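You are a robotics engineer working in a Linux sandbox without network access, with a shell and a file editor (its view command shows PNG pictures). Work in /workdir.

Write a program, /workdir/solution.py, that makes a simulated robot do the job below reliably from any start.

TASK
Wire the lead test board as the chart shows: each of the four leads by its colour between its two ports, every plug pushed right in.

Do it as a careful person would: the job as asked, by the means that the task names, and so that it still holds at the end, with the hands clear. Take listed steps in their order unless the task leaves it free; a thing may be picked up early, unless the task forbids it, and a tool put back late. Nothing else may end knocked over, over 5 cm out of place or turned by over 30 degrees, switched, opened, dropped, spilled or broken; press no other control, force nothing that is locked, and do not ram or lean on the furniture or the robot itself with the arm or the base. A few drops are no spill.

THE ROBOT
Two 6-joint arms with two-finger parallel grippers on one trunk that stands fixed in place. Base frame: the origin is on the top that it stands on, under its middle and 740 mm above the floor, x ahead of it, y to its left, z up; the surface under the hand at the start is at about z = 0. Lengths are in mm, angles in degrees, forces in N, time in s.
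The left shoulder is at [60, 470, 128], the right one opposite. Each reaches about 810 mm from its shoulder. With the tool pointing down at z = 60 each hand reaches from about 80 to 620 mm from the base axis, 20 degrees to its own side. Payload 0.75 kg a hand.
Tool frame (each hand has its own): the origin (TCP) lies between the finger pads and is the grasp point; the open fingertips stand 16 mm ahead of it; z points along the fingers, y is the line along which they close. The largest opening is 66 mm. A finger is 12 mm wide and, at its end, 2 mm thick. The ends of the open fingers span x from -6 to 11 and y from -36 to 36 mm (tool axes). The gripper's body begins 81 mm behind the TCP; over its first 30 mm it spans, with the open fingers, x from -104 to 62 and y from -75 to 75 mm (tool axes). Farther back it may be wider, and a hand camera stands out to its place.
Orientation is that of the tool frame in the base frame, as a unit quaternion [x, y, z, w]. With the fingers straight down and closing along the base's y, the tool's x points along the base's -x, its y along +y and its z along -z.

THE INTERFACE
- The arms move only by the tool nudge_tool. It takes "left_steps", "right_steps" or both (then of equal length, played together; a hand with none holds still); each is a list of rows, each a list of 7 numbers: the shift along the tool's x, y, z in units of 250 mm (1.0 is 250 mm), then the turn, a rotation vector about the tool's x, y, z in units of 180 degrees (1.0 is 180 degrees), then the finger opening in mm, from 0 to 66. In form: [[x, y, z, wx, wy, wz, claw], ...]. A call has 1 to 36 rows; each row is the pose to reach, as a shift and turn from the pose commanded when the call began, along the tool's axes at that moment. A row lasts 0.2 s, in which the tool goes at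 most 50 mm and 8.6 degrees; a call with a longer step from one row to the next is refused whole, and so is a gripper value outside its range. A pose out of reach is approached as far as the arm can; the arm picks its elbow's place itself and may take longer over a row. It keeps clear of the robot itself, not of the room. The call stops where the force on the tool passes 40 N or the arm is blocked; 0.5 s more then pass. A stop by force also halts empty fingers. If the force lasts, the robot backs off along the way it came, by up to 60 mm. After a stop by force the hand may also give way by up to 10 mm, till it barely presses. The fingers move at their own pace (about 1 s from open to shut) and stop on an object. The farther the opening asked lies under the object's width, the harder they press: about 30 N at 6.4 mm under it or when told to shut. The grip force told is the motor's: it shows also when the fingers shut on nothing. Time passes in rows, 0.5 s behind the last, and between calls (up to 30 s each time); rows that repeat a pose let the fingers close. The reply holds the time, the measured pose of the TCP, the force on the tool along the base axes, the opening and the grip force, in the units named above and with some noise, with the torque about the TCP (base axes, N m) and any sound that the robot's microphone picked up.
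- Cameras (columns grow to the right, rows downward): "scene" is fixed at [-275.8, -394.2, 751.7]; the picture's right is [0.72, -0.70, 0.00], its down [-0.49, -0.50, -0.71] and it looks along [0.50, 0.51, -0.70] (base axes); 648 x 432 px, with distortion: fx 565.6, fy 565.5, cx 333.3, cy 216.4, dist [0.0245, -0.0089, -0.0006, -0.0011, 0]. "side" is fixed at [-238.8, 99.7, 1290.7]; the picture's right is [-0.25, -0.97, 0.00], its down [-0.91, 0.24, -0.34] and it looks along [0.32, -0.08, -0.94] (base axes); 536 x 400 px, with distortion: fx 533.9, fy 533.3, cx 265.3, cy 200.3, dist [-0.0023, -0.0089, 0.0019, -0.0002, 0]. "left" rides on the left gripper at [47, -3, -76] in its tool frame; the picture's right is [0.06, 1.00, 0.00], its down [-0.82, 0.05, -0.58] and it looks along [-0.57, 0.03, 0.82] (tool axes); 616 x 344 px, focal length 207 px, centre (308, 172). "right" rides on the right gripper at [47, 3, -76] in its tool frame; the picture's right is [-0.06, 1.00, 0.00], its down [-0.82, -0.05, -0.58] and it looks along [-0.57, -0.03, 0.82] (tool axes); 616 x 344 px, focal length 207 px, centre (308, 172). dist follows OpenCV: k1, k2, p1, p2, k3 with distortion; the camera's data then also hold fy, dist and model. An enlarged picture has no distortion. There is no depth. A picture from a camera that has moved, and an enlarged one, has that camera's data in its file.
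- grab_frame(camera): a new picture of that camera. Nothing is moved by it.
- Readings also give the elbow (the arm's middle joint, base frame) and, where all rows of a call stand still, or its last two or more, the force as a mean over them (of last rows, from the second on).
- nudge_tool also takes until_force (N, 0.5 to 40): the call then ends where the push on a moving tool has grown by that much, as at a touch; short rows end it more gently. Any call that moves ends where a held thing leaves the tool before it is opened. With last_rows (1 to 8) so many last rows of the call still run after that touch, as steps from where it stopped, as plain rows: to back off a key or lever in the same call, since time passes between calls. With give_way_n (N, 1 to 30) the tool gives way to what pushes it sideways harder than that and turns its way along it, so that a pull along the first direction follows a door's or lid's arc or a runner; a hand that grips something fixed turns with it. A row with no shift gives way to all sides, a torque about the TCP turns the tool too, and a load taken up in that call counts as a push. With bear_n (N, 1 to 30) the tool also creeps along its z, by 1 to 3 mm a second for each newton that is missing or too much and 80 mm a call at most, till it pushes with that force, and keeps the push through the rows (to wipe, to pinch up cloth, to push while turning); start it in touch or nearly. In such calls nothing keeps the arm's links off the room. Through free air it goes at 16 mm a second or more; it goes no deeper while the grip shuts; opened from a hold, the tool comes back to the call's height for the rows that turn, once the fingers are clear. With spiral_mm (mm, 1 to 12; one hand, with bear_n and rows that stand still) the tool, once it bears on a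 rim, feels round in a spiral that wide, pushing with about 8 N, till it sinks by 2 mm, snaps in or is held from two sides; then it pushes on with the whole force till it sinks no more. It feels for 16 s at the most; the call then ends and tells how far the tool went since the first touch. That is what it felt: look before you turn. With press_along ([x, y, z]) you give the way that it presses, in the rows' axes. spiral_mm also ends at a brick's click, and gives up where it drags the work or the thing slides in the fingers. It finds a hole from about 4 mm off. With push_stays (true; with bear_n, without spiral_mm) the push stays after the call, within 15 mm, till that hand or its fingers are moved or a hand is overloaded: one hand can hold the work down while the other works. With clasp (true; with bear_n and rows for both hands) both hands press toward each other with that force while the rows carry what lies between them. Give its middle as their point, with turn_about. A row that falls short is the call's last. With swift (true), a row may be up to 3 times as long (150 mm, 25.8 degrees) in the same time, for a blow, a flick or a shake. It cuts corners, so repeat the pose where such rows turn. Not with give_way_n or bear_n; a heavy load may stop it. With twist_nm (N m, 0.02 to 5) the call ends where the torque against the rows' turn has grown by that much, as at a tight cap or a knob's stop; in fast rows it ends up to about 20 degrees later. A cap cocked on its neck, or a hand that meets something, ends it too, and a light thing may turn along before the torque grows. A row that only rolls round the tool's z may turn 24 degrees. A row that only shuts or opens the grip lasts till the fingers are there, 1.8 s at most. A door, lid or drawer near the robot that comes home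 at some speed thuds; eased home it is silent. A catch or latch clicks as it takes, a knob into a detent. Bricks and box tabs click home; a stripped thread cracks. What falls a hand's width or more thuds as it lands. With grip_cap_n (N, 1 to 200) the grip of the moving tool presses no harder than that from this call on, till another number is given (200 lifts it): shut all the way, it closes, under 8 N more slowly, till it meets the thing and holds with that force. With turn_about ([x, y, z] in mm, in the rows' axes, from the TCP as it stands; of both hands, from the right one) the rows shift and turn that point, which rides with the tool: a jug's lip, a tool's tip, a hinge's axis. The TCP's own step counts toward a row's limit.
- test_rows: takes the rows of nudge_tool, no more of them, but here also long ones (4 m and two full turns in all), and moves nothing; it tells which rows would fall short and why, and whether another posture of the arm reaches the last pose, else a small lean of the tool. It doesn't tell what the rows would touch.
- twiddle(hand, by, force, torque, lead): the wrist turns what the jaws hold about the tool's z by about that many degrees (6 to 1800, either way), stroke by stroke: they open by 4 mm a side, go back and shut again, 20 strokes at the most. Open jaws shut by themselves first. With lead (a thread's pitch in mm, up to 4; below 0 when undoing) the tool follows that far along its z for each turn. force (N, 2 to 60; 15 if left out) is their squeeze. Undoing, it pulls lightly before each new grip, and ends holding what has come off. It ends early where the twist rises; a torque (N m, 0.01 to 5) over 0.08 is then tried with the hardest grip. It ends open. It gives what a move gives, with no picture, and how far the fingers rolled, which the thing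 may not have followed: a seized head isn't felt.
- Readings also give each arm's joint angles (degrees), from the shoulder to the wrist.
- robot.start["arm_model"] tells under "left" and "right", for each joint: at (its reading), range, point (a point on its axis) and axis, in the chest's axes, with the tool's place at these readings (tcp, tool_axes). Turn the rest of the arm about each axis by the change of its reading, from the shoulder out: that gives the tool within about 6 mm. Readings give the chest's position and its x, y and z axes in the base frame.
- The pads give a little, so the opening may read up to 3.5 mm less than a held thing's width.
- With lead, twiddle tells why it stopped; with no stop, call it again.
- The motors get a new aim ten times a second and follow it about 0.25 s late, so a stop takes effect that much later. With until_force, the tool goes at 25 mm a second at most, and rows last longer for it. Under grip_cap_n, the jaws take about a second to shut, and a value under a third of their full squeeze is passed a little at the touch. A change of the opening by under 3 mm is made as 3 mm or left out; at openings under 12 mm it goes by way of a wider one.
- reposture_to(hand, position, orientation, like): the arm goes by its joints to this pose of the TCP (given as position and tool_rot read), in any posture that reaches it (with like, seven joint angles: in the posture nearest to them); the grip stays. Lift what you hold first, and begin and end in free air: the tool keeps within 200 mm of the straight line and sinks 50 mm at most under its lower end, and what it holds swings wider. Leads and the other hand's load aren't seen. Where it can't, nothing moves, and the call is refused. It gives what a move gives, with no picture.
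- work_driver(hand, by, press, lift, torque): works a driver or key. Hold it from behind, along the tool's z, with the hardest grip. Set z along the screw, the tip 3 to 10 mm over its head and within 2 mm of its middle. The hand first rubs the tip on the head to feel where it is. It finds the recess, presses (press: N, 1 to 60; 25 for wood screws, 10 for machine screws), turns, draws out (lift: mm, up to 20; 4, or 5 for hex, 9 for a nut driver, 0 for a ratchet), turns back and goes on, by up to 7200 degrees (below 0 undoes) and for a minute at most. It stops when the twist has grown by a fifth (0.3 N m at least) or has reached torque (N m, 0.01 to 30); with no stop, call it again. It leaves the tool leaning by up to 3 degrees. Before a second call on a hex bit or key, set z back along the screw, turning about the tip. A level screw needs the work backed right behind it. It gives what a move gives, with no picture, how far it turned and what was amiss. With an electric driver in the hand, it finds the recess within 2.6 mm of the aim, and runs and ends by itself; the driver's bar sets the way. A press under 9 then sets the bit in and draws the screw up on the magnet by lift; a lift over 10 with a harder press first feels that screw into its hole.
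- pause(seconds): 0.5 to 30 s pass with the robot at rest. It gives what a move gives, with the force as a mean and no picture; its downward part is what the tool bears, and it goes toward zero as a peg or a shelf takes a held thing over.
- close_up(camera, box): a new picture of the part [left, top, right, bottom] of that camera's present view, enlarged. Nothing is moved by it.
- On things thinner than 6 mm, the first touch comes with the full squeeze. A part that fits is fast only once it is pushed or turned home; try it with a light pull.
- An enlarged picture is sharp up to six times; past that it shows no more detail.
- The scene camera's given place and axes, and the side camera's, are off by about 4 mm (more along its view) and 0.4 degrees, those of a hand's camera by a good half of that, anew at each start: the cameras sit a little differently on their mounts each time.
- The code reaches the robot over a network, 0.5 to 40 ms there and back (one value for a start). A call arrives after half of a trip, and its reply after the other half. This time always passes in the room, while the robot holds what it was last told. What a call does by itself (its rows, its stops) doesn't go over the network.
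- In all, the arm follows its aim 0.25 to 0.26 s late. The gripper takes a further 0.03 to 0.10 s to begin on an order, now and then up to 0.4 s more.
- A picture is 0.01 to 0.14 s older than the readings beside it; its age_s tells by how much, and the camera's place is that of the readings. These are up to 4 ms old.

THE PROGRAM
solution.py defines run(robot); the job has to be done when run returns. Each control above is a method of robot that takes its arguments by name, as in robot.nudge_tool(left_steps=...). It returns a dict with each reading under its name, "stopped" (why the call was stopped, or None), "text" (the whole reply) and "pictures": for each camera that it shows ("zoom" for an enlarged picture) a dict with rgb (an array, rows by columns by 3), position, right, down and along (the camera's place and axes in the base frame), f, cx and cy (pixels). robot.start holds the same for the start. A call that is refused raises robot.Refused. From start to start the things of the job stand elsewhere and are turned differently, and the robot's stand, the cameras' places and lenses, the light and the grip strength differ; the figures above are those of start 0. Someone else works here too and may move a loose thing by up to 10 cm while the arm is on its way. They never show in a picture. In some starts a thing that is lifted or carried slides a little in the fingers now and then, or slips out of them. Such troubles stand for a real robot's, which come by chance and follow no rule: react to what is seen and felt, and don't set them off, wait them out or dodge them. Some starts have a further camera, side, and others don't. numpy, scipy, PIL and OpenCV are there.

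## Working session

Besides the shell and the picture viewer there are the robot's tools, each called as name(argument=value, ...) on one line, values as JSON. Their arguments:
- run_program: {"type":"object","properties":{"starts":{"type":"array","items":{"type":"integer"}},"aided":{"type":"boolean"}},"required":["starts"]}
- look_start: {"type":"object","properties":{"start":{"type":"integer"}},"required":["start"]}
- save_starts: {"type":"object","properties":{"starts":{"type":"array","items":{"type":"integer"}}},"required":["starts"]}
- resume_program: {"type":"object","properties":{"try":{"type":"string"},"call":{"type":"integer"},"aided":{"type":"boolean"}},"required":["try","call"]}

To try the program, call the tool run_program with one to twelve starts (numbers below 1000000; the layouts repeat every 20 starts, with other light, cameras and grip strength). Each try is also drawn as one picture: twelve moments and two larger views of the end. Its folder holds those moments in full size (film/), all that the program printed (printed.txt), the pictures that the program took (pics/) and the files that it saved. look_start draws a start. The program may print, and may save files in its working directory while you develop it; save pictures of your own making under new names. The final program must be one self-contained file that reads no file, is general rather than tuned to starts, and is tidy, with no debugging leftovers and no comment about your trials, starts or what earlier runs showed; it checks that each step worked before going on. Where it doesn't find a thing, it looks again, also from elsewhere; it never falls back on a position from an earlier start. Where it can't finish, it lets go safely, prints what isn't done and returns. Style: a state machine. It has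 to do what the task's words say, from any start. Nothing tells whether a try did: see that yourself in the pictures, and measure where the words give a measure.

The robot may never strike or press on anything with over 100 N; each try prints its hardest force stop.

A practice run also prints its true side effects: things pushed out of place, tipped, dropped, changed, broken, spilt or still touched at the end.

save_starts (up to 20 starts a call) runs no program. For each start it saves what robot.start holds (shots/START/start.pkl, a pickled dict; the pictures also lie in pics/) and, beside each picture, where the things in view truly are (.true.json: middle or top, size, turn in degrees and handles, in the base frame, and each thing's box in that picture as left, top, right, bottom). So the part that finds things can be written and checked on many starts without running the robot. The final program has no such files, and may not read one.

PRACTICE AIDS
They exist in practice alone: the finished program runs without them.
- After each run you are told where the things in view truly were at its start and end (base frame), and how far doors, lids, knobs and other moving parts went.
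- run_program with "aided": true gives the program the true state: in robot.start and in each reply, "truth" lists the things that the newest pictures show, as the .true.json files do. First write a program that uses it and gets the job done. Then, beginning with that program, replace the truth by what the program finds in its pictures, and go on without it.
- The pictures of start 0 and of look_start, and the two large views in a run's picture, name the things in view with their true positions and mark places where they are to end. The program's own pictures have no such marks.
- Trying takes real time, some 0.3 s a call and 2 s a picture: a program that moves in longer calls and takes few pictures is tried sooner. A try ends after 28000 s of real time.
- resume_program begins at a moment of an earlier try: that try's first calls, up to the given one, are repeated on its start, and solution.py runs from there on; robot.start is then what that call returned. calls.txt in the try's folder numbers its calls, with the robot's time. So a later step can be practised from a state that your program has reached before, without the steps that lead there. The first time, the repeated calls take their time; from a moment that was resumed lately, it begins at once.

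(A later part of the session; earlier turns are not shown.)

```bash
cd /workdir/runs; grep -n "" 037_start702/log.txt | grep -A32 "choose -> APPROACH PHONE DOCK POWER" | head -42 | cut -d: -f2- | cut -c1-190; echo; sed -n '/choose -> APPROACH POWER PACK OUT B/,/aim -> SET_DOWN/p' 037_start718/log.txt | head -75 | cut -c1-150
```

```text
[193] == choose -> APPROACH PHONE DOCK POWER yellow barrel (-86,71,14) -90 m0.98 left direct=False [-86.  75.  27.] z[-0.   -0.34 -0.94] t=259.4
[198]     measured yellow barrel (-86,71,14) -90 m0.97
[198] == approach -> GRASP PHONE DOCK POWER yellow barrel (-86,71,14) -90 m0.97 left direct=False [-86.  75.  27.] z[ 0.   -0.34 -0.94] t=264.8
[200]     lower True [ 0.9   0.68 -0.39]
[202] == grasp -> SET_DOWN w 10.3 grip 32.6 t=271.6
[203]     held True [1.19 0.1  0.73] [-0.   -0.38  0.1 ] 0.79 0.79 0.59
[204]     board left None
[206]     board left None
[209] == set_down -> CHOOSE yellow barrel (-80,25,14) -75 m0.70 t=280.2
[209] == choose -> APPROACH PHONE DOCK POWER yellow barrel (-80,25,14) -75 m0.70 right direct=True [-81.  29.  27.] z[ 0.09 -0.33 -0.94] t=280.2
[213] == approach -> CHOOSE  t=286.1
[213] == choose -> APPROACH PHONE DOCK POWER yellow barrel (-81,25,14) -77 m0.98 right direct=True [-82.  29.  27.] z[ 0.08 -0.33 -0.94] t=286.1
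[216] == approach -> CHOOSE  t=287.5
[216] == choose -> SURVEY PHONE DOCK POWER t=287.5
[220] == survey -> CHOOSE ['red wide (-130,-70,13) 90 m1.02', 'red narrow (-86,-68,13) 90 m0.97', 'yellow wide (-130,70,13) -89 m1.00', 'yellow barrel (-81,25,14) -76 m0.94'] t=293.2
[220] == choose -> APPROACH PHONE DOCK POWER yellow barrel (-81,25,14) -76 m0.94 right direct=True [-82.  29.  27.] z[ 0.08 -0.33 -0.94] t=293.2
[224] == approach -> CHOOSE  t=299.1
[224] == choose -> APPROACH PHONE DOCK POWER yellow barrel (-81,25,14) -77 m0.96 right direct=True [-82.  29.  27.] z[ 0.08 -0.33 -0.94] t=299.1
[227] == approach -> CHOOSE  t=300.5
[227] == choose -> SURVEY PHONE DOCK POWER t=300.5
[231] == survey -> CHOOSE ['red wide (-130,-70,13) 90 m1.02', 'red narrow (-86,-68,13) 90 m0.97', 'yellow wide (-131,70,13) -89 m1.02', 'yellow barrel (-81,25,14) -76 m0.93'] t=306.2
[231] == choose -> APPROACH PHONE DOCK POWER yellow barrel (-81,25,14) -76 m0.93 right direct=True [-82.  29.  27.] z[ 0.08 -0.33 -0.94] t=306.2
[237]     measured yellow barrel (-82,26,14) -77 m0.93
[237] == approach -> GRASP PHONE DOCK POWER yellow barrel (-82,26,14) -77 m0.93 right direct=True [-82.  30.  27.] z[ 0.08 -0.33 -0.94] t=313.7
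[240]     lower True [0.55 0.5  0.1 ]
[242] == grasp -> CARRY w 10.3 grip 32.7 t=322.1
[244]     board right None
[245] == carry -> HOLD_BOARD  t=328.3
[249] == hold_board -> AIM [ 93.16 114.03 102.43] F [ 3.6 -2.5 23.7] t=334.6
[251]     held True [-0.01 -0.17 -0.23] [ 0.   -0.1  -0.51] 0.79 0.79 0.54
[254]     touch [ 1.62 -0.92  1.23]
[255]     push 6 [ 3.69 -0.16  0.69] [-10.1  -5.6  -0.1] 23.30
[256]     push 9 [ 4.51 -0.18  0.9 ] [-9.6  0.4 -5.8] 23.50
[257]     push 12 [ 5.82 -0.12  0.7 ] [-18.5  -9.2  -0.6] 23.70
[257] == aim -> PUSH  t=341.7
[258]   robot:  ['heard: snap']
[258]     push 15 [10.23 -0.12  0.52] [-23.1 -10.4  -2.5] 23.70
[259]     push 14 [10.3   0.13  0.4 ] [-27.6 -12.9  -1.9] 21.70
[260] == push -> RELEASE  t=344.5
[262] == release -> CHECK_SEAT  t=348.5
[267]     port PHONE DOCK POWER [ 0.21  0.11 -0.01] [-0.    2.17  0.59] 0.83
[267] == check_seat -> CHOOSE  t=354.1

[152] == choose -> APPROACH POWER PACK OUT B blue wide (-34,71,13) -90 m1.02 left direct=True [-34.  74.  27.] z[ 0.   -0.34 -0.94] t=207.4
[158]     measured blue wide (-47,63,13) -81 m0.81
[158] == approach -> GRASP POWER PACK OUT B blue wide (-47,63,13) -81 m0.81 left direct=True [-48.  66.  27.] z[ 0.05 -0.34 -0.94] t=214.3
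[162]     lower True [ 0.28 -0.13 -0.06]
[164] == grasp -> CARRY w 15.8 grip 32.8 t=224.0
[167] == carry -> HOLD_BOARD  t=230.2
[171] == hold_board -> AIM [  91.77 -117.15   85.29] F [ 1.9  1.2 24. ] t=237.0
[173]     held True [ 1.92  0.04 -1.27] [ 0.2   0.05 -0.36] 0.79 0.84 0.83
[176]     touch [2.16 1.73 0.5 ]
[178]     touch [2.08 3.04 1.03]
[180]     touch [2.31 0.2  1.8 ]
[182]     held True [ 1.94  0.08 -1.21] [ 0.11 -0.19 -0.22] 0.85 0.85 0.19
[185]     touch [ 2.36 -1.77 -0.18]
[187]     touch [ 2.35 -0.49  1.74]
[189]     touch [2.08 0.93 1.06]
[190]     push 6 [2.34 0.26 1.08] [-15.6  11.6  -1.6] 19.80
[191]     push 9 [2.33 0.31 1.08] [-14.8   4.5   2.9] 19.20
[192]     push 12 [2.33 0.31 1.08] [-24.   13.2   0.8] 19.40
[195]     held True [ 1.93  0.13 -1.24] [ 0.05 -0.15 -0.02] 0.84 0.85 0.28
[198]     touch [ 2.55  1.98 -2.01]
[200]     touch [2.54 0.6  1.08]
[201]     push 6 [2.55 0.63 1.08] [-14.5   9.5  -1. ] 20.90
[202]     push 9 [2.56 0.57 1.08] [-18.1  10.7  -1.4] 20.90
[203]     push 12 [2.65 0.67 1.09] [-19.5   6.1   1.5] 20.10
[206]     touch [ 2.41  2.49 -1.99]
[208]     held True [ 1.8   0.1  -1.17] [ 0.07 -0.08 -0.02] 0.84 0.85 0.29
[211]     touch [2.33 1.06 0.58]
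[212]     push 6 [2.29 0.99 0.54] [-12.8   8.1  -1. ] 19.20
[213]     push 9 [2.38 0.98 0.54] [-19.9  12.3  -0.7] 19.80
[214]     push 12 [2.38 0.98 0.54] [-22.5   9.3   0.3] 20.50
[217]     touch [ 2.23 -0.53  2.03]
[219]     touch [ 2.58 -2.77  2.52]
[221]     held True [ 1.95  0.18 -1.24] [-0.   -0.19  0.13] 0.85 0.85 0.38
[224]     touch [ 2.86  1.48 -1.73]
[226]     touch [ 2.34 -0.38  1.88]
[228]     touch [2.58 2.05 1.7 ]
[229] == aim -> SET_DOWN  t=301.0
[238] == choose -> APPROACH POWER PACK OUT B blue wide (0,50,13) 0 m0.70 left direct=True [-9. 50. 27.] z[ 0.34  0.   -0.94] t=314.6
[243]     measured blue wide (-2,48,17) 7 p-4 r3 m0.82
[243] == approach -> GRASP POWER PACK OUT B blue wide (-2,48,17) 7 p-4 r3 m0.82 left direct=True [-9. 47. 31.] z[ 0.28  0.03 -0.96] t=317.6
[247]     lower True [-0.34  0.21  0.08]
[249] == grasp -> CARRY w 15.8 grip 32.8 t=327.3
[252] == carry -> HOLD_BOARD  t=331.1
[256] == hold_board -> AIM [  90.48 -122.03   85.2 ] F [ 0.6 -0.1 26.3] t=337.6
[258]     held True [ 6.14  0.07 -0.38] [0.69 1.49 0.08] 0.80 0.83 1.27
[261]     touch [1.33 1.61 1.23]
[263]     touch [ 1.38 -0.16  1.52]
[264]     push 6 [ 1.43 -0.69  1.36] [-18.2  12.5   0.3] 25.30
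[265]     push 9 [ 1.39 -0.69  1.3 ] [-18.5   8.6   4.2] 24.80
[266]     push 12 [ 5.25  0.09 -0.26] [-13.6   2.3   0.8] 24.90
[266] == aim -> PUSH  t=347.9
[267]   robot:  ['heard: snap']
[267]     push 15 [10.5   0.15 -0.2 ] [-21.3   9.   -3.6] 23.80
[268]     push 14 [10.47  0.2  -0.26] [-25.8  15.5  -1.8] 24.20
[269] == push -> RELEASE  t=350.9
[271] == release -> CHECK_SEAT  t=354.8
[276]     port POWER PACK OUT B [-0.13  0.27 -0.04] [ 0.2   2.05 -0.07] 0.82
[276] == check_seat -> CHOOSE  t=360.4
[276] == choose -> APPROACH PHONE DOCK POWER yellow barrel (-87,71,14) -90 m0.96 left direct=True [-85.  77.  28.] z[-0.11 -0.44 -0.89] t=360.4
[281]     measured yellow barrel (-86,71,14) -90 m0.90
[281] == approach -> GRASP PHONE DOCK POWER yellow barrel (-86,71,14) -90 m0.90 left direct=True [-84.  77.  28.] z[-0.11 -0.44 -0.89] t=365.6
[285]     lower True [ 0.51 -0.36  0.88]
[287] == grasp -> CARRY w 10.4 grip 33.1 t=374.8
[290] == carry -> HOLD_BOARD  t=381.7
[294] == hold_board -> AIM [  92.67 -226.36  138.43] F [ 1.8 -1.3 23.7] t=387.8
[296]     held True [ 4.16  0.2  -3.67] [0.01 4.42 0.25] 0.73 0.74 3.08
[299]     touch [1.5  0.52 3.07]
[301]     touch [2.92 0.32 0.88]
[302]     push 6 [5.55 0.39 0.89] [-16.   19.8  -2.3] 22.30
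[303]     push 9 [6.76 0.5  0.97] [-13.8   4.3   4.2] 22.00
[304]     push 12 [7.59 0.49 0.52] [-26.6  22.8  -1.6] 20.60
[304] == aim -> PUSH  t=398.1
[305]   robot:  ['heard: snap']
[305]     push 15 [11.63  0.71  0.56] [-15.9   2.3  -8.3] 21.80
[306]     push 14 [11.55  0.75  0.55] [-24.4  15.4  -1.3] 21.30
```

```bash
cd /workdir; ls; ls dev; wc -l dev/p_*.py solution.py; md5sum dev/solution_clean3.py
```

```text
__pycache__
dev
pics
runs
shots
solution.py
start0
v
PL.pkl
V3.pkl
V4.pkl
V5.pkl
a2.py
a3.py
allzoom.py
ba1.py
ba2.py
ba3.py
ba4.py
ba_model.py
bak7
bak8
build.sh
cal1.py
cal2.py
chartset.py
dbg.py
depth.py
dk1.py
dk2.py
dk3.py
dk4.py
dl.py
drop.py
e1.py
e2.py
e3.py
e4.py
e5.py
e9.py
endcheck.py
endmont.py
explib.py
fing1.py
g1.py
hc.py
kin.py
kinds.pkl
lag1.py
lag2.py
lag3.py
lag4.py
lag5.py
lag6.py
mont.py
odd.sh
off.py
p_arm.py
p_board.py
p_fit.py
p_geom.py
p_head.py
p_plan.py
p_plug.py
p_see.py
p_task.py
plug1.py
plug2.py
pv.py
rect0.py
seq.py
shove.py
solution_before_tidy.py
solution_clean2.py
solution_clean3.py
st1.py
st2.py
st3.py
st4.py
st5.py
st6.py
t_309.py
t_board.py
t_board2.py
t_chart.py
t_chart2.py
t_col.py
t_fing.py
t_fing2.py
t_kind.py
t_kind2.py
t_odd.py
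t_plan.py
t_plan2.py
t_rail.py
t_sd.py
t_sd2.py
t_seat.py
t_see.py
t_tail.py
t_tr.py
top.py
touch.py
trace.py
x1.py
x2.py
x3.py
x4.py
x5.py
x6.py
x7.py
x8.py
x9.py
xl.py
   367 dev/p_arm.py
    94 dev/p_board.py
   230 dev/p_fit.py
    79 dev/p_geom.py
    20 dev/p_head.py
   166 dev/p_plan.py
    85 dev/p_plug.py
   162 dev/p_see.py
   577 dev/p_task.py
  1909 solution.py
  3689 total
b31f46b68ef7c1b032d1e79a52029209  dev/solution_clean3.py
```

```bash
cd /workdir/dev; cat p_see.py
```

```text
# ---------------------------------------------------------------- finding plugs

Plug = namedtuple("Plug", "colour kind pose merit")
View = namedtuple("View", "picture camera")                # the camera's pose is on the board
LEAD_LEVELS = {"red": 0.45, "yellow": 0.9, "blue": 0.35, "green": 0.35}     # the least tint of a plug; wood has less
PLAN = np.mgrid[-280:75, -450:450].astype(np.float32)      # x and y of a map of the ground, 1 mm a cell
FLAT_DOUBT, LOOSE_DOUBT = ((3, 3, 1), (5, 2, 14), 1), ((3, 3, 2), (14, 10, 12), 6)      # shifts, turns, along the sight


def hide_plug(picture, shape, pose):
    """Keeps a plug, given in the camera's frame, out of further fits."""
    for ends, width, height in (((-shape.body - SLEEVE_LENGTH, 0), shape.width, shape.height + 0.5),
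                                ((0, shape.tip), shape.tip_width + 0.6, 5.0)):
        corners = apply(pose, [[x, y * width / 2, z * height / 2] for x in ends for y in (-1, 1) for z in (-1, 1)])
        if corners[:, 2].min() > 15:
            cv2.fillConvexPoly(picture.hidden, cv2.convexHull(picture.project(corners).astype(np.int32)), 255)


def plan_view(view, height=BOARD_TOP + 6):
    """The pixel of each map cell, and whether the picture shows that cell well: near, and not at a slant."""
    picture, camera = view
    seen = apply(inv(camera), np.stack([*PLAN, np.full_like(PLAN[0], height)], -1))
    pixels, far = picture.project(seen), np.linalg.norm(seen, axis=-1)
    steep = camera[2, 3] - BOARD_TOP > 0.45 * far
    return pixels, steep & (seen[..., 2] > 20) & (far < 1.3 * picture.focal[0]) & picture.shows(pixels)


def cells_of(points):
    cells = np.rint(np.atleast_2d(points)[:, :2] - PLAN[:, 0, 0]).astype(int)
    return tuple(np.clip(cells, 0, np.array(PLAN[0].shape) - 1).T)


def thick_patches(mask, radius):
    """The cells of each patch of the mask that a disc of this radius fits round."""
    core = cv2.distanceTransform(mask.astype(np.uint8), cv2.DIST_L2, 5) > radius
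    _, labels, stats, _ = cv2.connectedComponentsWithStats(core.astype(np.uint8))
    return [np.argwhere(labels[y:y + h, x:x + w] == label) + (y, x)
            for label, (x, y, w, h, _) in enumerate(stats) if label]


def plug_places(mask):
    """Places (x, y, heading) where a map of one lead's colour has something thicker than a cord."""
    places = []
    for cells in thick_patches(mask, 3.8):
        if 30 < len(cells) < 1500:
            along = np.linalg.eigh(np.cov(cells.T))[1][:, 1]
            places.append((*(cells.mean(0) + PLAN[:, 0, 0]), math.atan2(along[1], along[0])))
    return places


def ground(points, margin=0):
    """The height of the board or the table under each point."""
    return BOARD_TOP * (np.abs(np.asarray(points)[..., :2]) < np.add(BOARD_HALF, margin)).all(-1)


def lying_pose(shape, x, y, yaw, roll=0):
    """A plug that lies on the ground, with the middle of its body at x, y."""
    height = ground((x, y)) + girth(shape, 90 - roll) / 2
    return rolled(frame((x, y, height), rot(2, yaw)), roll) @ frame((shape.body / 2, 0, 0))


def middle(plug):
    return apply(plug.pose, [-SHAPES[plug.kind].body / 2, 0, 0])


def apart(first, second):
    return np.linalg.norm(middle(first) - middle(second))


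def body_spread(shape, pose, shift, turn):
    """A spread about the middle of the plug's body, along its axes, as steps in the frame that `pose` is given in."""
    return adjoint(pose @ frame((-shape.body / 2, 0, 0))) @ spread(shift, turn)


def place_near(view, plug):
    """The place of the patch of its colour that is nearest to where a plug is thought to lie; None if none is near."""
    pixels, shown = plan_view(view, middle(plug)[2])
    level = view.picture.sample(tint(view.picture, plug.colour), pixels) * shown
    places = {math.dist(place[:2], middle(plug)[:2]): place for place in plug_places(level > LEAD_LEVELS[plug.colour])}
    return places[min(places)] if places and min(places) < 25 else None


def fit_plug(views, colour, shape, pose, basis):
    pictures, cameras = zip(*views)
    return Fit(pictures, plug_outline(shape), pose, basis, [tint(picture, colour) for picture in pictures], cameras)


def try_plug(views, colour, kind, pose, doubt):
    """Fits one kind of plug near this pose; gives the plug, and by how many mm all round it looks too large.

    The merit also asks for a coloured body and sleeve, and a bare tip.
    """
    shape, (picture, camera) = SHAPES[kind], views[-1]
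    for narrowing in (1, 0.35):
        sight = np.r_[doubt[2] * unit(camera[:3, 3] - pose[:3, 3]), 0, 0, 0]
        fit = fit_plug(views, colour, shape, pose, narrowing * np.c_[body_spread(shape, pose, *doubt[:2]), sight])
        pose = fit.pose
    probes = [[x, 0, 0] for x in (-shape.body - 8, -shape.body / 2, 6)]
    pixels = picture.project(apply(inv(camera) @ pose, probes))[None]
    sleeve, body, tip = picture.sample(tint(picture, colour), pixels)[0] / LEAD_LEVELS[colour]
    merit = fit.merit + 0.1 * np.clip(sleeve - tip, -1, 1) - 0.3 * (body < 0.8) - 0.3 * np.sum(~picture.shows(pixels))
    plug = Plug(colour, kind, rolled(upright(pose), 0 if shape.round else roll_of(pose)), merit)
    flat = lying_pose(shape, *middle(plug)[:2], heading(pose))
    off = step_of(inv(flat) @ plug.pose)
    if off[2] < 2.5 and np.linalg.norm(off[3:]) < math.radians(7):
        plug = plug._replace(pose=flat, merit=plug.merit - 0.03 * max(0, -off[2] - 3))
    return plug, fit.swollen * distance(camera, pose) / picture.focal[0]


def best_plug(views, colour, guesses, doubt):
    """The best fit from these guesses, each a kind and a pose. From afar, only their size tells some kinds apart."""
    fits = [try_plug(views, colour, *guess, doubt) for guess in guesses]
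    return max(fits, key=lambda fit: fit[0].merit - 0.25 * min(1.0, fit[1] ** 2))[0]


def guesses_at(place, kinds, turns=(0, 180), rolls=(0,)):
    return [(kind, lying_pose(SHAPES[kind], *place[:2], place[2] + math.radians(turn), roll))
            for kind in sorted(set(kinds)) for turn in turns for roll in ((0,) if SHAPES[kind].round else rolls)]


def measure_plug(views, plug, place, kinds):
    """Measures a plug from several sides; the worse it fits, the more kinds and ways of lying are tried."""
    rounds = ([(plug.kind, plug.pose)], guesses_at(place, kinds), guesses_at(place, kinds, rolls=(-50, 50, 90)),
              guesses_at(place, kinds, turns=(45, 90, 135, 225, 270, 315), rolls=(0, 90)))
    best = best_plug(views, plug.colour, rounds[0], FLAT_DOUBT)
    if best.merit < 0.8:
        best = best_plug(views, plug.colour, rounds[0] + rounds[1], FLAT_DOUBT)
    for guesses, enough in zip(rounds, (0.85, 0.82, 0.78, 0.68)):
        if best.merit < enough:
            other = best_plug(views, plug.colour, guesses, LOOSE_DOUBT)
            best = other if other.merit > best.merit + 0.02 else best
    return best


# ---------------------------------------------------------------- the chart

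CHART_FOOT, CHART_LEAN = 200.0, math.radians(27)           # about where its face stands behind the board
SYMBOL_PLACES = np.array([103 * device + 46 * port - 177.5 for device in range(4) for port in range(2)])


def chart_points(up, left):
    up, left = np.broadcast_arrays(up, left)
    return np.stack([CHART_FOOT + up * math.sin(CHART_LEAN), left, up * math.cos(CHART_LEAN)], -1)


def read_chart(picture, camera):
    """The colours of the row of plug symbols, one for each port from left to right; None if it isn't made out."""
    pixels = picture.project(apply(inv(camera), chart_points(*np.mgrid[360:40:-1, 400:-400:-1])))
    marks = []
    for colour in COLOURS:
        level = cv2.blur(picture.sample(tint(picture, colour), pixels), (7, 17))
        marks.append(cv2.dilate(level - np.maximum(np.roll(level, 14, 1), np.roll(level, -14, 1)), np.ones((7, 7))))
    strength, best, row = np.max(marks, 0), 0.25, None
    for scale, slope in itertools.product(np.arange(0.8, 1.25, 0.025), np.arange(-0.175, 0.18, 0.025)):
        offsets = np.rint(np.outer(scale * SYMBOL_PLACES, (slope, 1))).astype(int)
        weakest = np.min([np.roll(strength, -offset, (0, 1)) for offset in offsets], 0)
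        if weakest.max() > best:
            spots = (np.unravel_index(weakest.argmax(), weakest.shape) + offsets) % weakest.shape
            best, row = weakest.max(), [COLOURS[index] for index in np.argmax(marks, 0)[tuple(spots.T)]]
    return row if row and sorted(row) == sorted(2 * COLOURS) else None
```

```bash
cd /workdir/dev; cat p_task.py
```

```text
# ---------------------------------------------------------------- the job

State = Enum("State", "FIND_BOARD CALIBRATE READ_CHART SURVEY CHOOSE APPROACH GRASP SET_DOWN CARRY "
                      "HOLD_BOARD AIM PUSH PUSH_HOME RELEASE CHECK_SEAT INSPECT FINISH DONE")
BOARD_HELD = (State.AIM, State.PUSH, State.PUSH_HOME, State.RELEASE)

# Poses (x, y, z, yaw, tilt) of the left hand on the board; the right hand's are their mirror images.
PARKED = (-70, 320, 150, 0, 20)
CALIBRATION_VIEWS = ((-70, 150, 150, 0, 20), (-50, 110, 90, -15, 20), (-40, 100, 80, -55, 25), (-20, 170, 70, 10, 20))
SURVEY_VIEWS = ((-105, 45, 165, 0, 3), (-15, 90, 140, -10, 0), (-105, 190, 165, 0, 3), (-15, 240, 140, 0, 0),
                (-190, 120, 165, -20, -5), (-50, 20, 120, -60, 5), (-105, 320, 165, 0, 3), (-190, 250, 165, 0, -5))
CHART_VIEWS = ((-30, 130, 330, -20, 58), (-60, 190, 290, -25, 66), (-20, 90, 330, -12, 52))

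FIRM_HOLD, WEAK_HOLD = 21.0, 11.0            # N as read, with the joints' friction in it
ENTRY_FORCES, SEATING_FORCES, SHOULDER_FORCES = (6, 9, 12), (15, 17.5, 20, 22), (5, 10, 15, 19, 23, 27)
SETTLING_FORCE = 14
SEATED_DEPTH, SNAPPED_DEPTH = -0.7, -1.5    # mm from the seat as pictures measure it: in general, and just after a snap
MOST_TRIES = {"search": 3, "approach": 16, "stroke": 45, "push home": 5, "hold": 3}
MOST_INSPECTIONS, MOST_ROUNDS, MOST_FAULTS = 5, 2, 4


def view_pose(arm, view):
    x, y, z, yaw, tilt = view
    return hand_pose(x, arm.sign * y, z, arm.sign * yaw, tilt)


class Job:
    """The state machine: each state is the method of its name, and gives the next state."""

    def __init__(self, robot):
        self.robot = robot
        self.fixed_cameras = [camera for camera in ("scene", "side") if camera in robot.start["pictures"]]
        self.rig = self.layout = self.scene_board = None
        self.chart = {}                     # port: colour
        self.tries, self.given_up = Counter(), set()
        self.latched = set()                # ports whose plug was heard to snap in
        self.inspections = self.rounds = self.faults = 0
        self.port = self.plug = self.plan = self.arm = None
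        self.held = self.grasped = None     # the plug in the camera's frame: as last seen, and as it was taken
        self.holder = None                  # the arm that holds the board down
        self.last_place = None              # where the plug that is looked for last was
        self.standing = None                # the plug's pose from its seat, if it isn't right in

    def run(self, state=State.FIND_BOARD):
        while state is not State.DONE:
            try:
                if self.holder and state not in BOARD_HELD:
                    self.park(self.holder)
                state = getattr(self, state.name.lower())()
            except (self.robot.Refused, ValueError, cv2.error) as error:
                print(f"{state.name} broke off: {error}")
                state = self.after_fault(state)
        left = [port.name for port in PORTS if not self.layout or port not in self.layout.seated]
        print("Not done: " + ", ".join(left) if left else "All eight plugs are in as the chart shows.")

    def after_fault(self, state):
        """One of the first states is begun again; later on, the plug is let go safely and the choice made anew."""
        self.faults += 1
        if self.faults > MOST_FAULTS:
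            return State.DONE if state is State.FINISH else State.FINISH
        if not self.chart or state is State.FINISH:
            return state
        if self.held is None:
            return State.CHOOSE
        return State.RELEASE if self.in_port() else State.SET_DOWN

    # -- helpers

    @property
    def shape(self):
        return SHAPES[self.port.kind]

    def open_ports(self):
        return [port for port in PORTS if port not in self.layout.seated | self.given_up]

    def kinds(self, colour):
        return [port.kind for port in PORTS if self.chart[port] == colour and port not in self.layout.seated]

    def plugs_for(self, port, least=0.0):
        """The best sightings of plugs that would do for this port, as many as there are such plugs."""
        colour = self.chart[port]
        plugs = [plug for plug in self.layout.lying if plug[:2] == (colour, port.kind) and plug.merit > least]
        return sorted(plugs, key=lambda plug: -plug.merit)[:self.kinds(colour).count(port.kind)]

    def count(self, what):
        self.tries[what, self.port] += 1
        return self.tries[what, self.port]

    def may_try(self, what):
        """Counts a try at the present port, and gives the port up after too many."""
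        if self.count(what) > MOST_TRIES[what]:
            self.given_up.add(self.port)
        return self.port not in self.given_up

    def plan_grasp(self, plug, port):
        return self.layout.choose_grasp(plug, port, self.tries["miss", port], 7 + 6 * self.tries["set down", port])

    def before_port(self, gap, aside=(0, 0)):
        """The plug with its tip this far before the port's mouth."""
        return frame((-gap - self.shape.tip, *aside)) @ seat(self.port)

    def tip(self):
        """The held plug's tip from the port's mouth: inward, to the left, upward."""
        return apply(inv(seat(self.port)) @ self.arm.where(self.held), [self.shape.tip, 0, 0])

    def in_port(self):
        inward, *aside = self.tip()
        return inward > -2 and np.hypot(*aside) < 4

    def holding(self):
        return self.held is not None and self.arm.width > 6

    def park(self, arm):
        """Takes a hand off the board's housings, and aside."""
        if arm is self.holder:
            self.holder = None
            arm.move([lifted(arm.where(arm.hand), 30)], arm.hand, pace=10)
            self.rig.loosen(1.5, 0.3)
            arm.move([frame((-70, 0, 10)) @ arm.where(arm.hand), view_pose(arm, PARKED)], arm.hand, 30, FULL_OPENING)
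        if distance(arm.where(arm.hand), view_pose(arm, PARKED)) > 30:
            arm.travel(view_pose(arm, PARKED), arm.hand, FULL_OPENING)

    def open_and_rise(self):
        arm, self.held = self.arm, None
        arm.grip(max(arm.width, self.shape.width) + 11)
        hand = arm.where(arm.hand)
        self.last_place = hand[:2, 3]
        arm.move([frame((-3, 0, 0)) @ hand @ frame((0, 0, -25)), frame((-15, 0, 50)) @ hand], arm.hand, pace=10)

    def back_out(self):
        """Draws the plug away from the port, to be set down and taken afresh."""
        self.arm.move([self.before_port(12), self.before_port(40)], self.held, pace=6)
        return State.SET_DOWN

    def lose_plug(self):
        self.open_and_rise()
        return State.CHOOSE

    # -- looking

    def fixed_picture(self, camera="scene"):
        return Picture(self.robot.grab_frame(camera=camera)["pictures"][camera])

    def without_plugs(self, arm, picture):
        """A copy of a hand's picture in which the seated plugs and the held one are hidden."""
        picture = copy.copy(picture)
        picture.hidden = picture.hidden.copy()
        for port in self.layout.seated:
            hide_plug(picture, SHAPES[port.kind], inv(arm.camera()) @ seat(port))
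        if arm is self.arm and self.held is not None:
            hide_plug(picture, self.shape, self.held)
        return picture

    def sight(self, arm, *close_ups):
        """Takes a picture and places the arm by the board in it; if that has gone, the scene camera tells where."""
        pictures = [arm.picture(), *close_ups]
        if arm.see_board([self.without_plugs(arm, picture) for picture in pictures]) is False:
            board, fit = find_board(self.fixed_picture())
            step = step_of(inv(self.scene_board) @ board)
            if fit.support > 0.4 and np.linalg.norm(step * [1, 1, 0, 0, 0, 300]) > 8:
                self.rig.loosen(6, 1, step)
                self.scene_board = board
            if not arm.see_board([self.without_plugs(arm, picture) for picture in pictures]):
                return None
        self.map_leads(arm, pictures[0])
        return pictures[0]

    def map_leads(self, arm, picture, colours=()):
        """Enters the cords that a picture shows in the map, and the plugs of these colours in the layout."""
        view, layout = View(self.without_plugs(arm, picture), arm.camera()), self.layout
        pixels, shown = plan_view(view)
        for colour in COLOURS:
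            level = picture.sample(tint(picture, colour), pixels) * shown
            layout.cords[colour][shown] = level[shown] > (0.65 if colour == "yellow" else 0.35)
            if colour in colours and self.kinds(colour):
                for plug in layout.lying:
                    cell = cells_of(middle(plug))
                    if plug.colour == colour and middle(plug)[2] < 16 and shown[cell] and level[cell] < 0.25:
                        layout.forget(plug)
                for place in plug_places(level > LEAD_LEVELS[colour]):
                    layout.add(best_plug([view], colour, guesses_at(place, self.kinds(colour)), FLAT_DOUBT))

    def see_held(self, picture):
        """Measures the plug in the fingers, also if it has slid there."""
        fit, slid = (fit_plug([View(picture, np.eye(4))], self.plug.colour, self.shape, self.grasped,
                              body_spread(self.shape, self.grasped, *doubt))
                     for doubt in (((1.5, 0.6, 0.6), (2, 1.5, 1.5)), ((5, 0.8, 3), (6, 12, 2))))
        if slid.merit > fit.merit + 0.05 or (fit.surprise > 4 and slid.merit > fit.merit):
            fit, self.grasped = slid, slid.pose
        if fit.support > 0.6:
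            self.held = fit.pose
        return fit.support > 0.6

    def gauge(self):
        """Measures the held plug and the board from where the hand stands."""
        picture = self.arm.picture(apply(self.held, [-12, 0, 0]), 3.5)
        return self.see_held(picture) and self.sight(self.arm, picture) is not None

    def see_ports(self, arm, ports, rank=0):
        """Looks at a device; gives for each of these ports its plug's pose from the seat, or None if it has none."""
        device = ports[0].device
        views = [hand_pose(x, device.y + arm.sign * y, 95, -arm.sign * yaw, 15)
                 for x, y, yaw in ((-15, 0, 0), (-25, 45, 25), (-30, 90, 45))]
        views.sort(key=lambda view: self.layout.strain(arm, view, FULL_OPENING))
        arm.travel(views[rank], arm.hand, FULL_OPENING)
        picture = arm.picture(apply(inv(arm.camera()), (FACE_X - 15, device.y, PORT_Z)), 3.0)
        self.sight(arm, picture)
        found = {}
        for port in ports:
            best = None
            for out, shift, turn in ((0, 0.4, 2), (-3, 0.7, 5), (-7, 0.7, 8)):
                pose = frame((out, 0, 0)) @ seat(port)
                fit = fit_plug([View(picture, arm.camera())], self.chart[port], SHAPES[port.kind], pose,
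                               adjoint(pose) @ spread((2, shift, 0.7 * shift), (turn / 2, turn, turn)))
                best = fit if best is None or fit.merit > best.merit + 0.08 else best
                if best.merit > 0.8:
                    break
            found[port] = inv(seat(port)) @ best.pose if best.support > 0.55 else None
        return found

    # -- states: getting to know the place

    def find_board(self):
        for camera in 2 * self.fixed_cameras:
            board, fit = find_board(self.fixed_picture(camera))
            if fit.support > 0.4:
                self.rig, self.scene_board = Rig(self.robot, board), board
                self.layout = Layout(self.rig.arms)
                return State.CALIBRATE
        print("The test board wasn't found.")
        return State.FINISH

    def calibrate(self):
        for arm in self.rig.arms:
            fingers, sightings = arm.see_fingers(), 0
            for view in CALIBRATION_VIEWS:
                arm.move([lifted(view_pose(arm, view), 0 if sightings else 150 - view[2])], arm.hand)
                sightings += self.sight(arm) is not None
                fingers = fingers or arm.see_fingers()
            self.park(arm)
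            if not (fingers and sightings >= 2) and self.count("calibrate") < MOST_ROUNDS:
                return State.CALIBRATE
            if sightings < 2:
                print(f"The {arm.side} hand's camera doesn't make out the board.")
                return State.FINISH
        return State.READ_CHART

    def chart_views(self):
        """The chart as the fixed cameras see it, and then as the hands do from above, past their fingertips."""
        for camera in self.fixed_cameras:
            whole = Picture(self.robot.start["pictures"][camera])
            pixels = whole.project(apply(inv(whole.pose) @ self.scene_board, chart_points([[90], [310]], [-290, 320])))
            box = np.clip([pixels.min((0, 1)), pixels.max((0, 1))], 0, [whole.width, whole.height])
            if np.diff(box, axis=0).min() > 40:
                picture = Picture(self.robot.close_up(camera=camera, box=box.ravel().tolist())["pictures"]["zoom"])
                yield View(picture, inv(self.scene_board) @ picture.pose)
        for view, arm in itertools.product(CHART_VIEWS, self.rig.arms):
            if self.layout.strain(arm, view_pose(arm, view), FULL_OPENING) < IMPOSSIBLE:
                self.park(self.rig.other(arm))
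                arm.travel(view_pose(arm, view), arm.hand)
                yield View(arm.picture(apply(inv(arm.camera()), chart_points(200, 15)), 1.7), arm.camera())

    def read_chart(self):
        for view in self.chart_views():
            colours = read_chart(*view)
            if colours:
                self.chart = dict(zip(PORTS, colours))
                return State.SURVEY
        print("The chart couldn't be read.")
        return State.FINISH

    def survey(self):
        """Looks down on the board from one place after another: at first for all plugs, later for the missing one."""
        ports = [self.port] if self.port else PORTS
        stands = [(arm, view_pose(arm, view)) for view in SURVEY_VIEWS for arm in self.rig.arms]
        if self.last_place is not None:
            stands.sort(key=lambda stand: np.linalg.norm(apply(stand[1], [-20, 0, 140])[:2] - self.last_place))
        for looks, (arm, pose) in enumerate(stands):
            if self.layout.strain(arm, pose, FULL_OPENING) < IMPOSSIBLE:
                self.park(self.rig.other(arm))
                arm.travel(pose, arm.hand, FULL_OPENING)
                self.sight(arm)
                self.map_leads(arm, arm.picture(np.array([0, -0.3, 1]), 1.7), {self.chart[port] for port in ports})
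                least = 0.65 if looks < 2 else 0.45
                if all(len(self.plugs_for(port, least)) > 0 for port in ports) or (looks >= 3 and not self.port):
                    break
        return State.CHOOSE

    def lead_order(self, port):
        """A lead that is begun comes first, then those that stay on their side and lie near the devices."""
        if self.port and self.chart[port] == self.chart[self.port]:
            return -np.inf
        places = [(other, middle(plug)) for other in self.open_ports() if self.chart[other] == self.chart[port]
                  for plug in self.plugs_for(other)]
        crossings = sum(place[1] * other.y < 0 for other, place in places)
        return 20 * crossings - max([place[0] for _, place in places], default=BOARD_HALF[0])

    def choose(self):
        """Of a lead's plugs, those that need another grip are moved first, in an order that keeps cords off plugs."""
        if not self.open_ports():
            return State.INSPECT
        colour = self.chart[min(self.open_ports(), key=self.lead_order)]
        ports = [port for port in self.open_ports() if self.chart[port] == colour]
        options = [(port, plug, self.plan_grasp(plug, port)) for port in ports for plug in self.plugs_for(port)]
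        options = [option for option in options if option[2]]
        for port in ports:
            if not any(option[0] is port for option in options):
                self.port = port
                for plug in self.layout.lying:
                    if plug.colour == colour and not any(option[1] is plug for option in options):
                        self.last_place = middle(plug)[:2]
                        self.layout.forget(plug)
                return State.SURVEY if self.may_try("search") else State.CHOOSE

        def order(option):
            port, plug, plan = option
            cord_on_top = plan.direct and port is self.port and self.tries["set down", port] > 0
            return plan.direct, not cord_on_top, -middle(plug)[0] if plan.direct else middle(plug)[0], -abs(port.y)

        self.port, self.plug, self.plan = min(options, key=order)
        self.arm, self.last_place = self.plan.arm, middle(self.plug)[:2]
        return State.APPROACH if self.may_try("approach") else State.CHOOSE

    # -- states: taking a plug

    def close_view(self, point):
        picture = self.arm.picture(apply(inv(self.arm.camera()), point), 2.9)
        return View(self.without_plugs(self.arm, picture), self.arm.camera())

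    def approach(self):
        """Measures the plug from two places above it; if it lies otherwise than thought, the choice is made anew."""
        arm, plug, hand, layout = self.arm, self.plug, self.plan.hand, self.layout
        self.park(self.rig.other(arm))
        aside = [lifted(hand @ frame((0, 32 * side, 0)), 62) for side in (1, -1)]
        arm.travel(min(aside, key=lambda pose: layout.strain(arm, pose, 50)), arm.hand, 50)
        stopped, wide = self.rig.reply["stopped"], self.sight(arm)
        if stopped:
            self.count("miss")
            return State.CHOOSE
        views = [self.close_view(middle(plug))]
        place, seen = place_near(views[0], plug), None
        layout.forget(plug)
        if place:
            arm.move([lifted(hand, 32)], arm.hand, 14, self.plan.width + 24)
            views.append(self.close_view((*place[:2], middle(plug)[2])))
            seen = measure_plug(views, plug, place_near(views[1], plug) or place, self.kinds(plug.colour))
        if not seen or seen.merit < 0.58:
            if seen:
                layout.mistaken.append(plug._replace(merit=min(plug.merit, 0.6)))
            self.map_leads(arm, views[-1].picture, [plug.colour])
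            if wide and not seen:
                self.map_leads(arm, wide, [plug.colour])
            return State.CHOOSE
        self.map_leads(arm, views[-1].picture)
        layout.forget(seen)
        layout.lying.append(seen)
        plan = self.plan_grasp(seen, self.port) if seen.kind == plug.kind else None
        if plan and plan.arm is arm:
            change = step_of(inv(plan.hand) @ hand)
            if np.linalg.norm(change[:3]) < 16 and np.linalg.norm(change[3:]) < math.radians(30):
                self.plug, self.plan = seen, plan
                return State.GRASP
        return State.CHOOSE

    def grasp(self):
        arm, shape, plan = self.arm, self.shape, self.plan
        opening = plan.width + GRASP_ROOMS[self.tries["miss", self.port] % 3]
        if arm.move([plan.hand @ frame((0, 0, -20))], arm.hand, 8, opening):
            down = arm.lower(plan.hand)
            in_hand = squared(shape, inv(arm.where(arm.hand)) @ self.plug.pose)
            arm.grip(0)
            if shape.height - 3 < arm.width < girth(shape, 30) + 1:
                self.held = self.grasped = arm.hand @ in_hand
                self.layout.forget(self.plug)
                if self.in_port():
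                    return State.HOLD_BOARD
                arm.move([lifted(arm.where(self.held), 40)], self.held, pace=10)
                self.layout.cords[self.plug.colour][:] = False
                if plan.direct and down and -2.5 < arm.width - shape.width < 0.3:
                    return State.CARRY
                self.count("miss" if plan.direct else "detour")
                return State.SET_DOWN
        self.count("miss")
        self.open_and_rise()
        return State.CHOOSE

    def free_place(self):
        """Where to lay the held plug. If it sits too oddly in the fingers for any place, the usual grip is assumed."""
        arm, shape = self.arm, self.shape
        plug = self.plug._replace(pose=arm.where(self.held))
        for held in (self.held, arm.hand @ inv(grasp_pose(shape, 20))):
            self.held = held
            place = self.layout.choose_set_down(arm, plug, inv(arm.hand) @ held, self.port)
            if place is not None:
                return place
        return lying_pose(shape, min(middle(plug)[0], 0), middle(plug)[1], heading(plug.pose))

    def set_down(self):
        """Lays the plug where a hand can take it afresh."""
        arm = self.arm
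        if self.holding():
            self.gauge()
            place = self.free_place()
            arm.travel(lifted(place, 22), self.held)
        if self.holding():
            self.sight(arm)
            arm.move([lifted(place, 0.7)], self.held, pace=4)
        if not self.holding():
            return self.lose_plug()
        self.open_and_rise()
        self.layout.lying.append(self.plug._replace(pose=place, merit=0.7))
        self.count("set down")
        return State.CHOOSE

    # -- states: plugging in

    def carry(self):
        arm = self.arm
        if self.holding() and arm.travel(self.before_port(45), self.held) and self.sight(arm):
            if arm.move([self.before_port(20)], self.held, pace=10) and self.holding():
                return State.HOLD_BOARD
        return State.SET_DOWN

    def hold_board(self):
        """The free hand presses its closed fingertips on a housing, so that the board doesn't slide."""
        arm, onward = self.rig.other(self.arm), State.PUSH_HOME if self.held is None else State.AIM
        tip = arm.hand @ frame(FINGERTIP)
        working = [seat(self.port) @ frame((-back, 0, 0)) @ grasp_pose(self.shape, 20) for back in (0, 40)]
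        balls = [hand_balls(hand, 30) for hand in working + [self.arm.where(self.arm.hand)]]
        spot = self.layout.choose_hold(arm, self.port, [np.concatenate(part) for part in zip(*balls)])
        if spot is None:
            return onward
        arm.travel(frame((-70, 0, 35)) @ spot, tip, FULL_OPENING)
        self.sight(arm)
        self.holder = arm
        if arm.move([lifted(spot, 30), lifted(spot, 8)], tip, 10, opening=0):
            for depth in range(0, 9, 2):
                if not arm.press(lifted(spot, -depth), tip, np.array([0, 0, -11.0])) or arm.force[2] > FIRM_HOLD:
                    break
        self.rig.loosen(1, 0.2)
        return State.HOLD_BOARD if self.hold_again() else onward

    def hold_again(self):
        """Whether the holder hardly presses, as after a stop, and may have another try."""
        return self.holder is not None and self.holder.force[2] < WEAK_HOLD and self.count("hold") <= MOST_TRIES["hold"]

    def push_with(self, force):
        """Pushes the held plug along the port's axis with this force."""
        depth = min(self.tip()[0] + 1, self.shape.tip + 1)
        return self.arm.press(self.before_port(-depth), self.held, np.array([force, 0, 0.0]))

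    def push_till_snap(self, forces, most_depth):
        """Pushes harder step by step, till the plug snaps in or the hand goes on so far that it must be sliding."""
        for force in forces:
            if self.rig.snapped or self.tip()[0] > self.shape.tip + most_depth or not self.push_with(force):
                break
        if self.rig.snapped:
            self.push_with(SETTLING_FORCE)
        self.ease_off()

    def ease_off(self):
        self.arm.press(self.arm.where(self.held), self.held, np.zeros(3))

    def aim(self):
        """Touches the port lightly, stroke after stroke, till the tip gives way under a gentle push."""
        arm, aside = self.arm, np.array([0, -0.5])      # a pushing hand rides up a little
        face = 3.0                                      # the depth that is read where the tip meets the housing
        for stroke in range(15):
            if not self.holding():
                return self.lose_plug()
            if self.hold_again():
                return State.HOLD_BOARD
            if not self.may_try("stroke"):
                break
            if stroke % 3 == 0:
                arm.move([self.before_port(7)], self.held, pace=5)
                if not self.gauge():
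                    break
                if self.layout.strain_at_port(arm, self.port, inv(arm.hand) @ self.held) > IMPOSSIBLE:
                    break
            self.rig.snapped = False
            arm.move([self.before_port(12, aside)], self.held, pace=4)
            arm.press(self.before_port(-0.5, aside), self.held, np.array([3.0, 0, 0]))
            inward, *miss = self.tip()
            face = min(face, inward)
            if np.hypot(*miss) < 1.6 or inward > 3:
                depths = [self.push_with(force) and self.tip()[0] for force in ENTRY_FORCES]
                if depths[-1] - depths[0] > 1.1 or depths[-1] > max(4, face + 2) or self.rig.snapped:
                    return State.PUSH
                self.ease_off()
            aside = np.clip(aside - 0.4 * np.array(miss), -2, 2)
        return self.back_out()

    def push(self):
        """Pushes the plug home. One that sticks is aimed anew; one that slides in the fingers is let go."""
        self.push_till_snap(SEATING_FORCES, 3.5)
        if self.rig.snapped or not self.holding():
            return State.RELEASE
        reckoned = self.tip()[0]
        if self.gauge() and self.tip()[0] > max(self.shape.tip - 4.5, 2.5):
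            if self.tip()[0] > self.shape.tip - 1 or self.tip()[0] < reckoned - 2 or self.tries["jam", self.port]:
                return State.RELEASE
        return State.AIM if self.count("jam") % 3 else self.back_out()

    def push_home(self):
        """Takes a plug that stands out by its sleeve, and pushes on the back of its body."""
        arm, shape = self.arm, self.shape
        hand = lifted(grasp_pose(shape, 20, shift=-shape.body / 2 - 5), -1.5)
        goal = seat(self.port) @ self.standing @ hand
        self.rig.snapped = False
        if arm.travel(goal @ frame((0, 0, -28)), arm.hand, 24) and self.sight(arm) and arm.lower(goal):
            self.held = arm.hand @ inv(arm.where(arm.hand)) @ seat(self.port) @ self.standing
            arm.grip(0)
            if 3 < arm.width < 8:
                self.push_till_snap(SHOULDER_FORCES, 4.5)
        return State.RELEASE

    def release(self):
        if self.rig.snapped:
            self.latched.add(self.port)
        self.open_and_rise()
        return State.CHECK_SEAT

    def check_seat(self):
        """A plug is in if it looks flush and has snapped; without a snap, only after two pushes on its back."""
        port, seated, self.standing = self.port, self.layout.seated, None
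        firm = port in self.latched or self.tries["push home", port] >= 2
        seated.add(port)
        for rank in (0, 1):
            pose = self.see_ports(self.arm, [port], rank)[port]
            if pose is not None:
                if firm and pose[0, 3] > (SNAPPED_DEPTH if self.rig.snapped else SEATED_DEPTH):
                    return State.CHOOSE
                self.standing = pose
        seated.remove(port)
        self.latched.discard(port)
        self.last_place = np.array([FACE_X - 40, port.y])
        if self.standing is None or not self.may_try("push home"):
            return State.CHOOSE
        off = step_of(self.standing)
        if off[0] > -5 and np.linalg.norm(off[4:]) < math.radians(7) and self.tries["push home", port] % 3:
            return State.HOLD_BOARD
        self.layout.lying.append(Plug(self.chart[port], port.kind, seat(port) @ self.standing, 0.7))
        return State.CHOOSE

    # -- states: the end

    def inspect(self):
        """Looks at every plug once more, as a cord may have pulled at it since; then takes up what was given up."""
        self.inspections, self.rig.snapped = self.inspections + 1, False
        for device in DEVICES if self.inspections <= MOST_INSPECTIONS else ():
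            ports = [port for port in self.layout.seated if port.device is device]
            if ports:
                self.arm = self.rig.arms[device.y < 0]
                self.park(self.rig.other(self.arm))
                for port, pose in self.see_ports(self.arm, ports).items():
                    if pose is None or pose[0, 3] <= SEATED_DEPTH:
                        self.port = port
                        return State.CHECK_SEAT
        self.rounds += 1
        if self.given_up and self.rounds < MOST_ROUNDS:
            self.tries, self.given_up, self.layout.mistaken = Counter(), set(), []
            return State.CHOOSE
        return State.FINISH

    def finish(self):
        if self.held is not None and self.in_port():
            self.open_and_rise()
        elif self.held is not None:
            self.set_down()
        for arm in self.rig.arms if self.rig else ():
            self.park(arm)
        return State.DONE


def run(robot):
    Job(robot).run()
```

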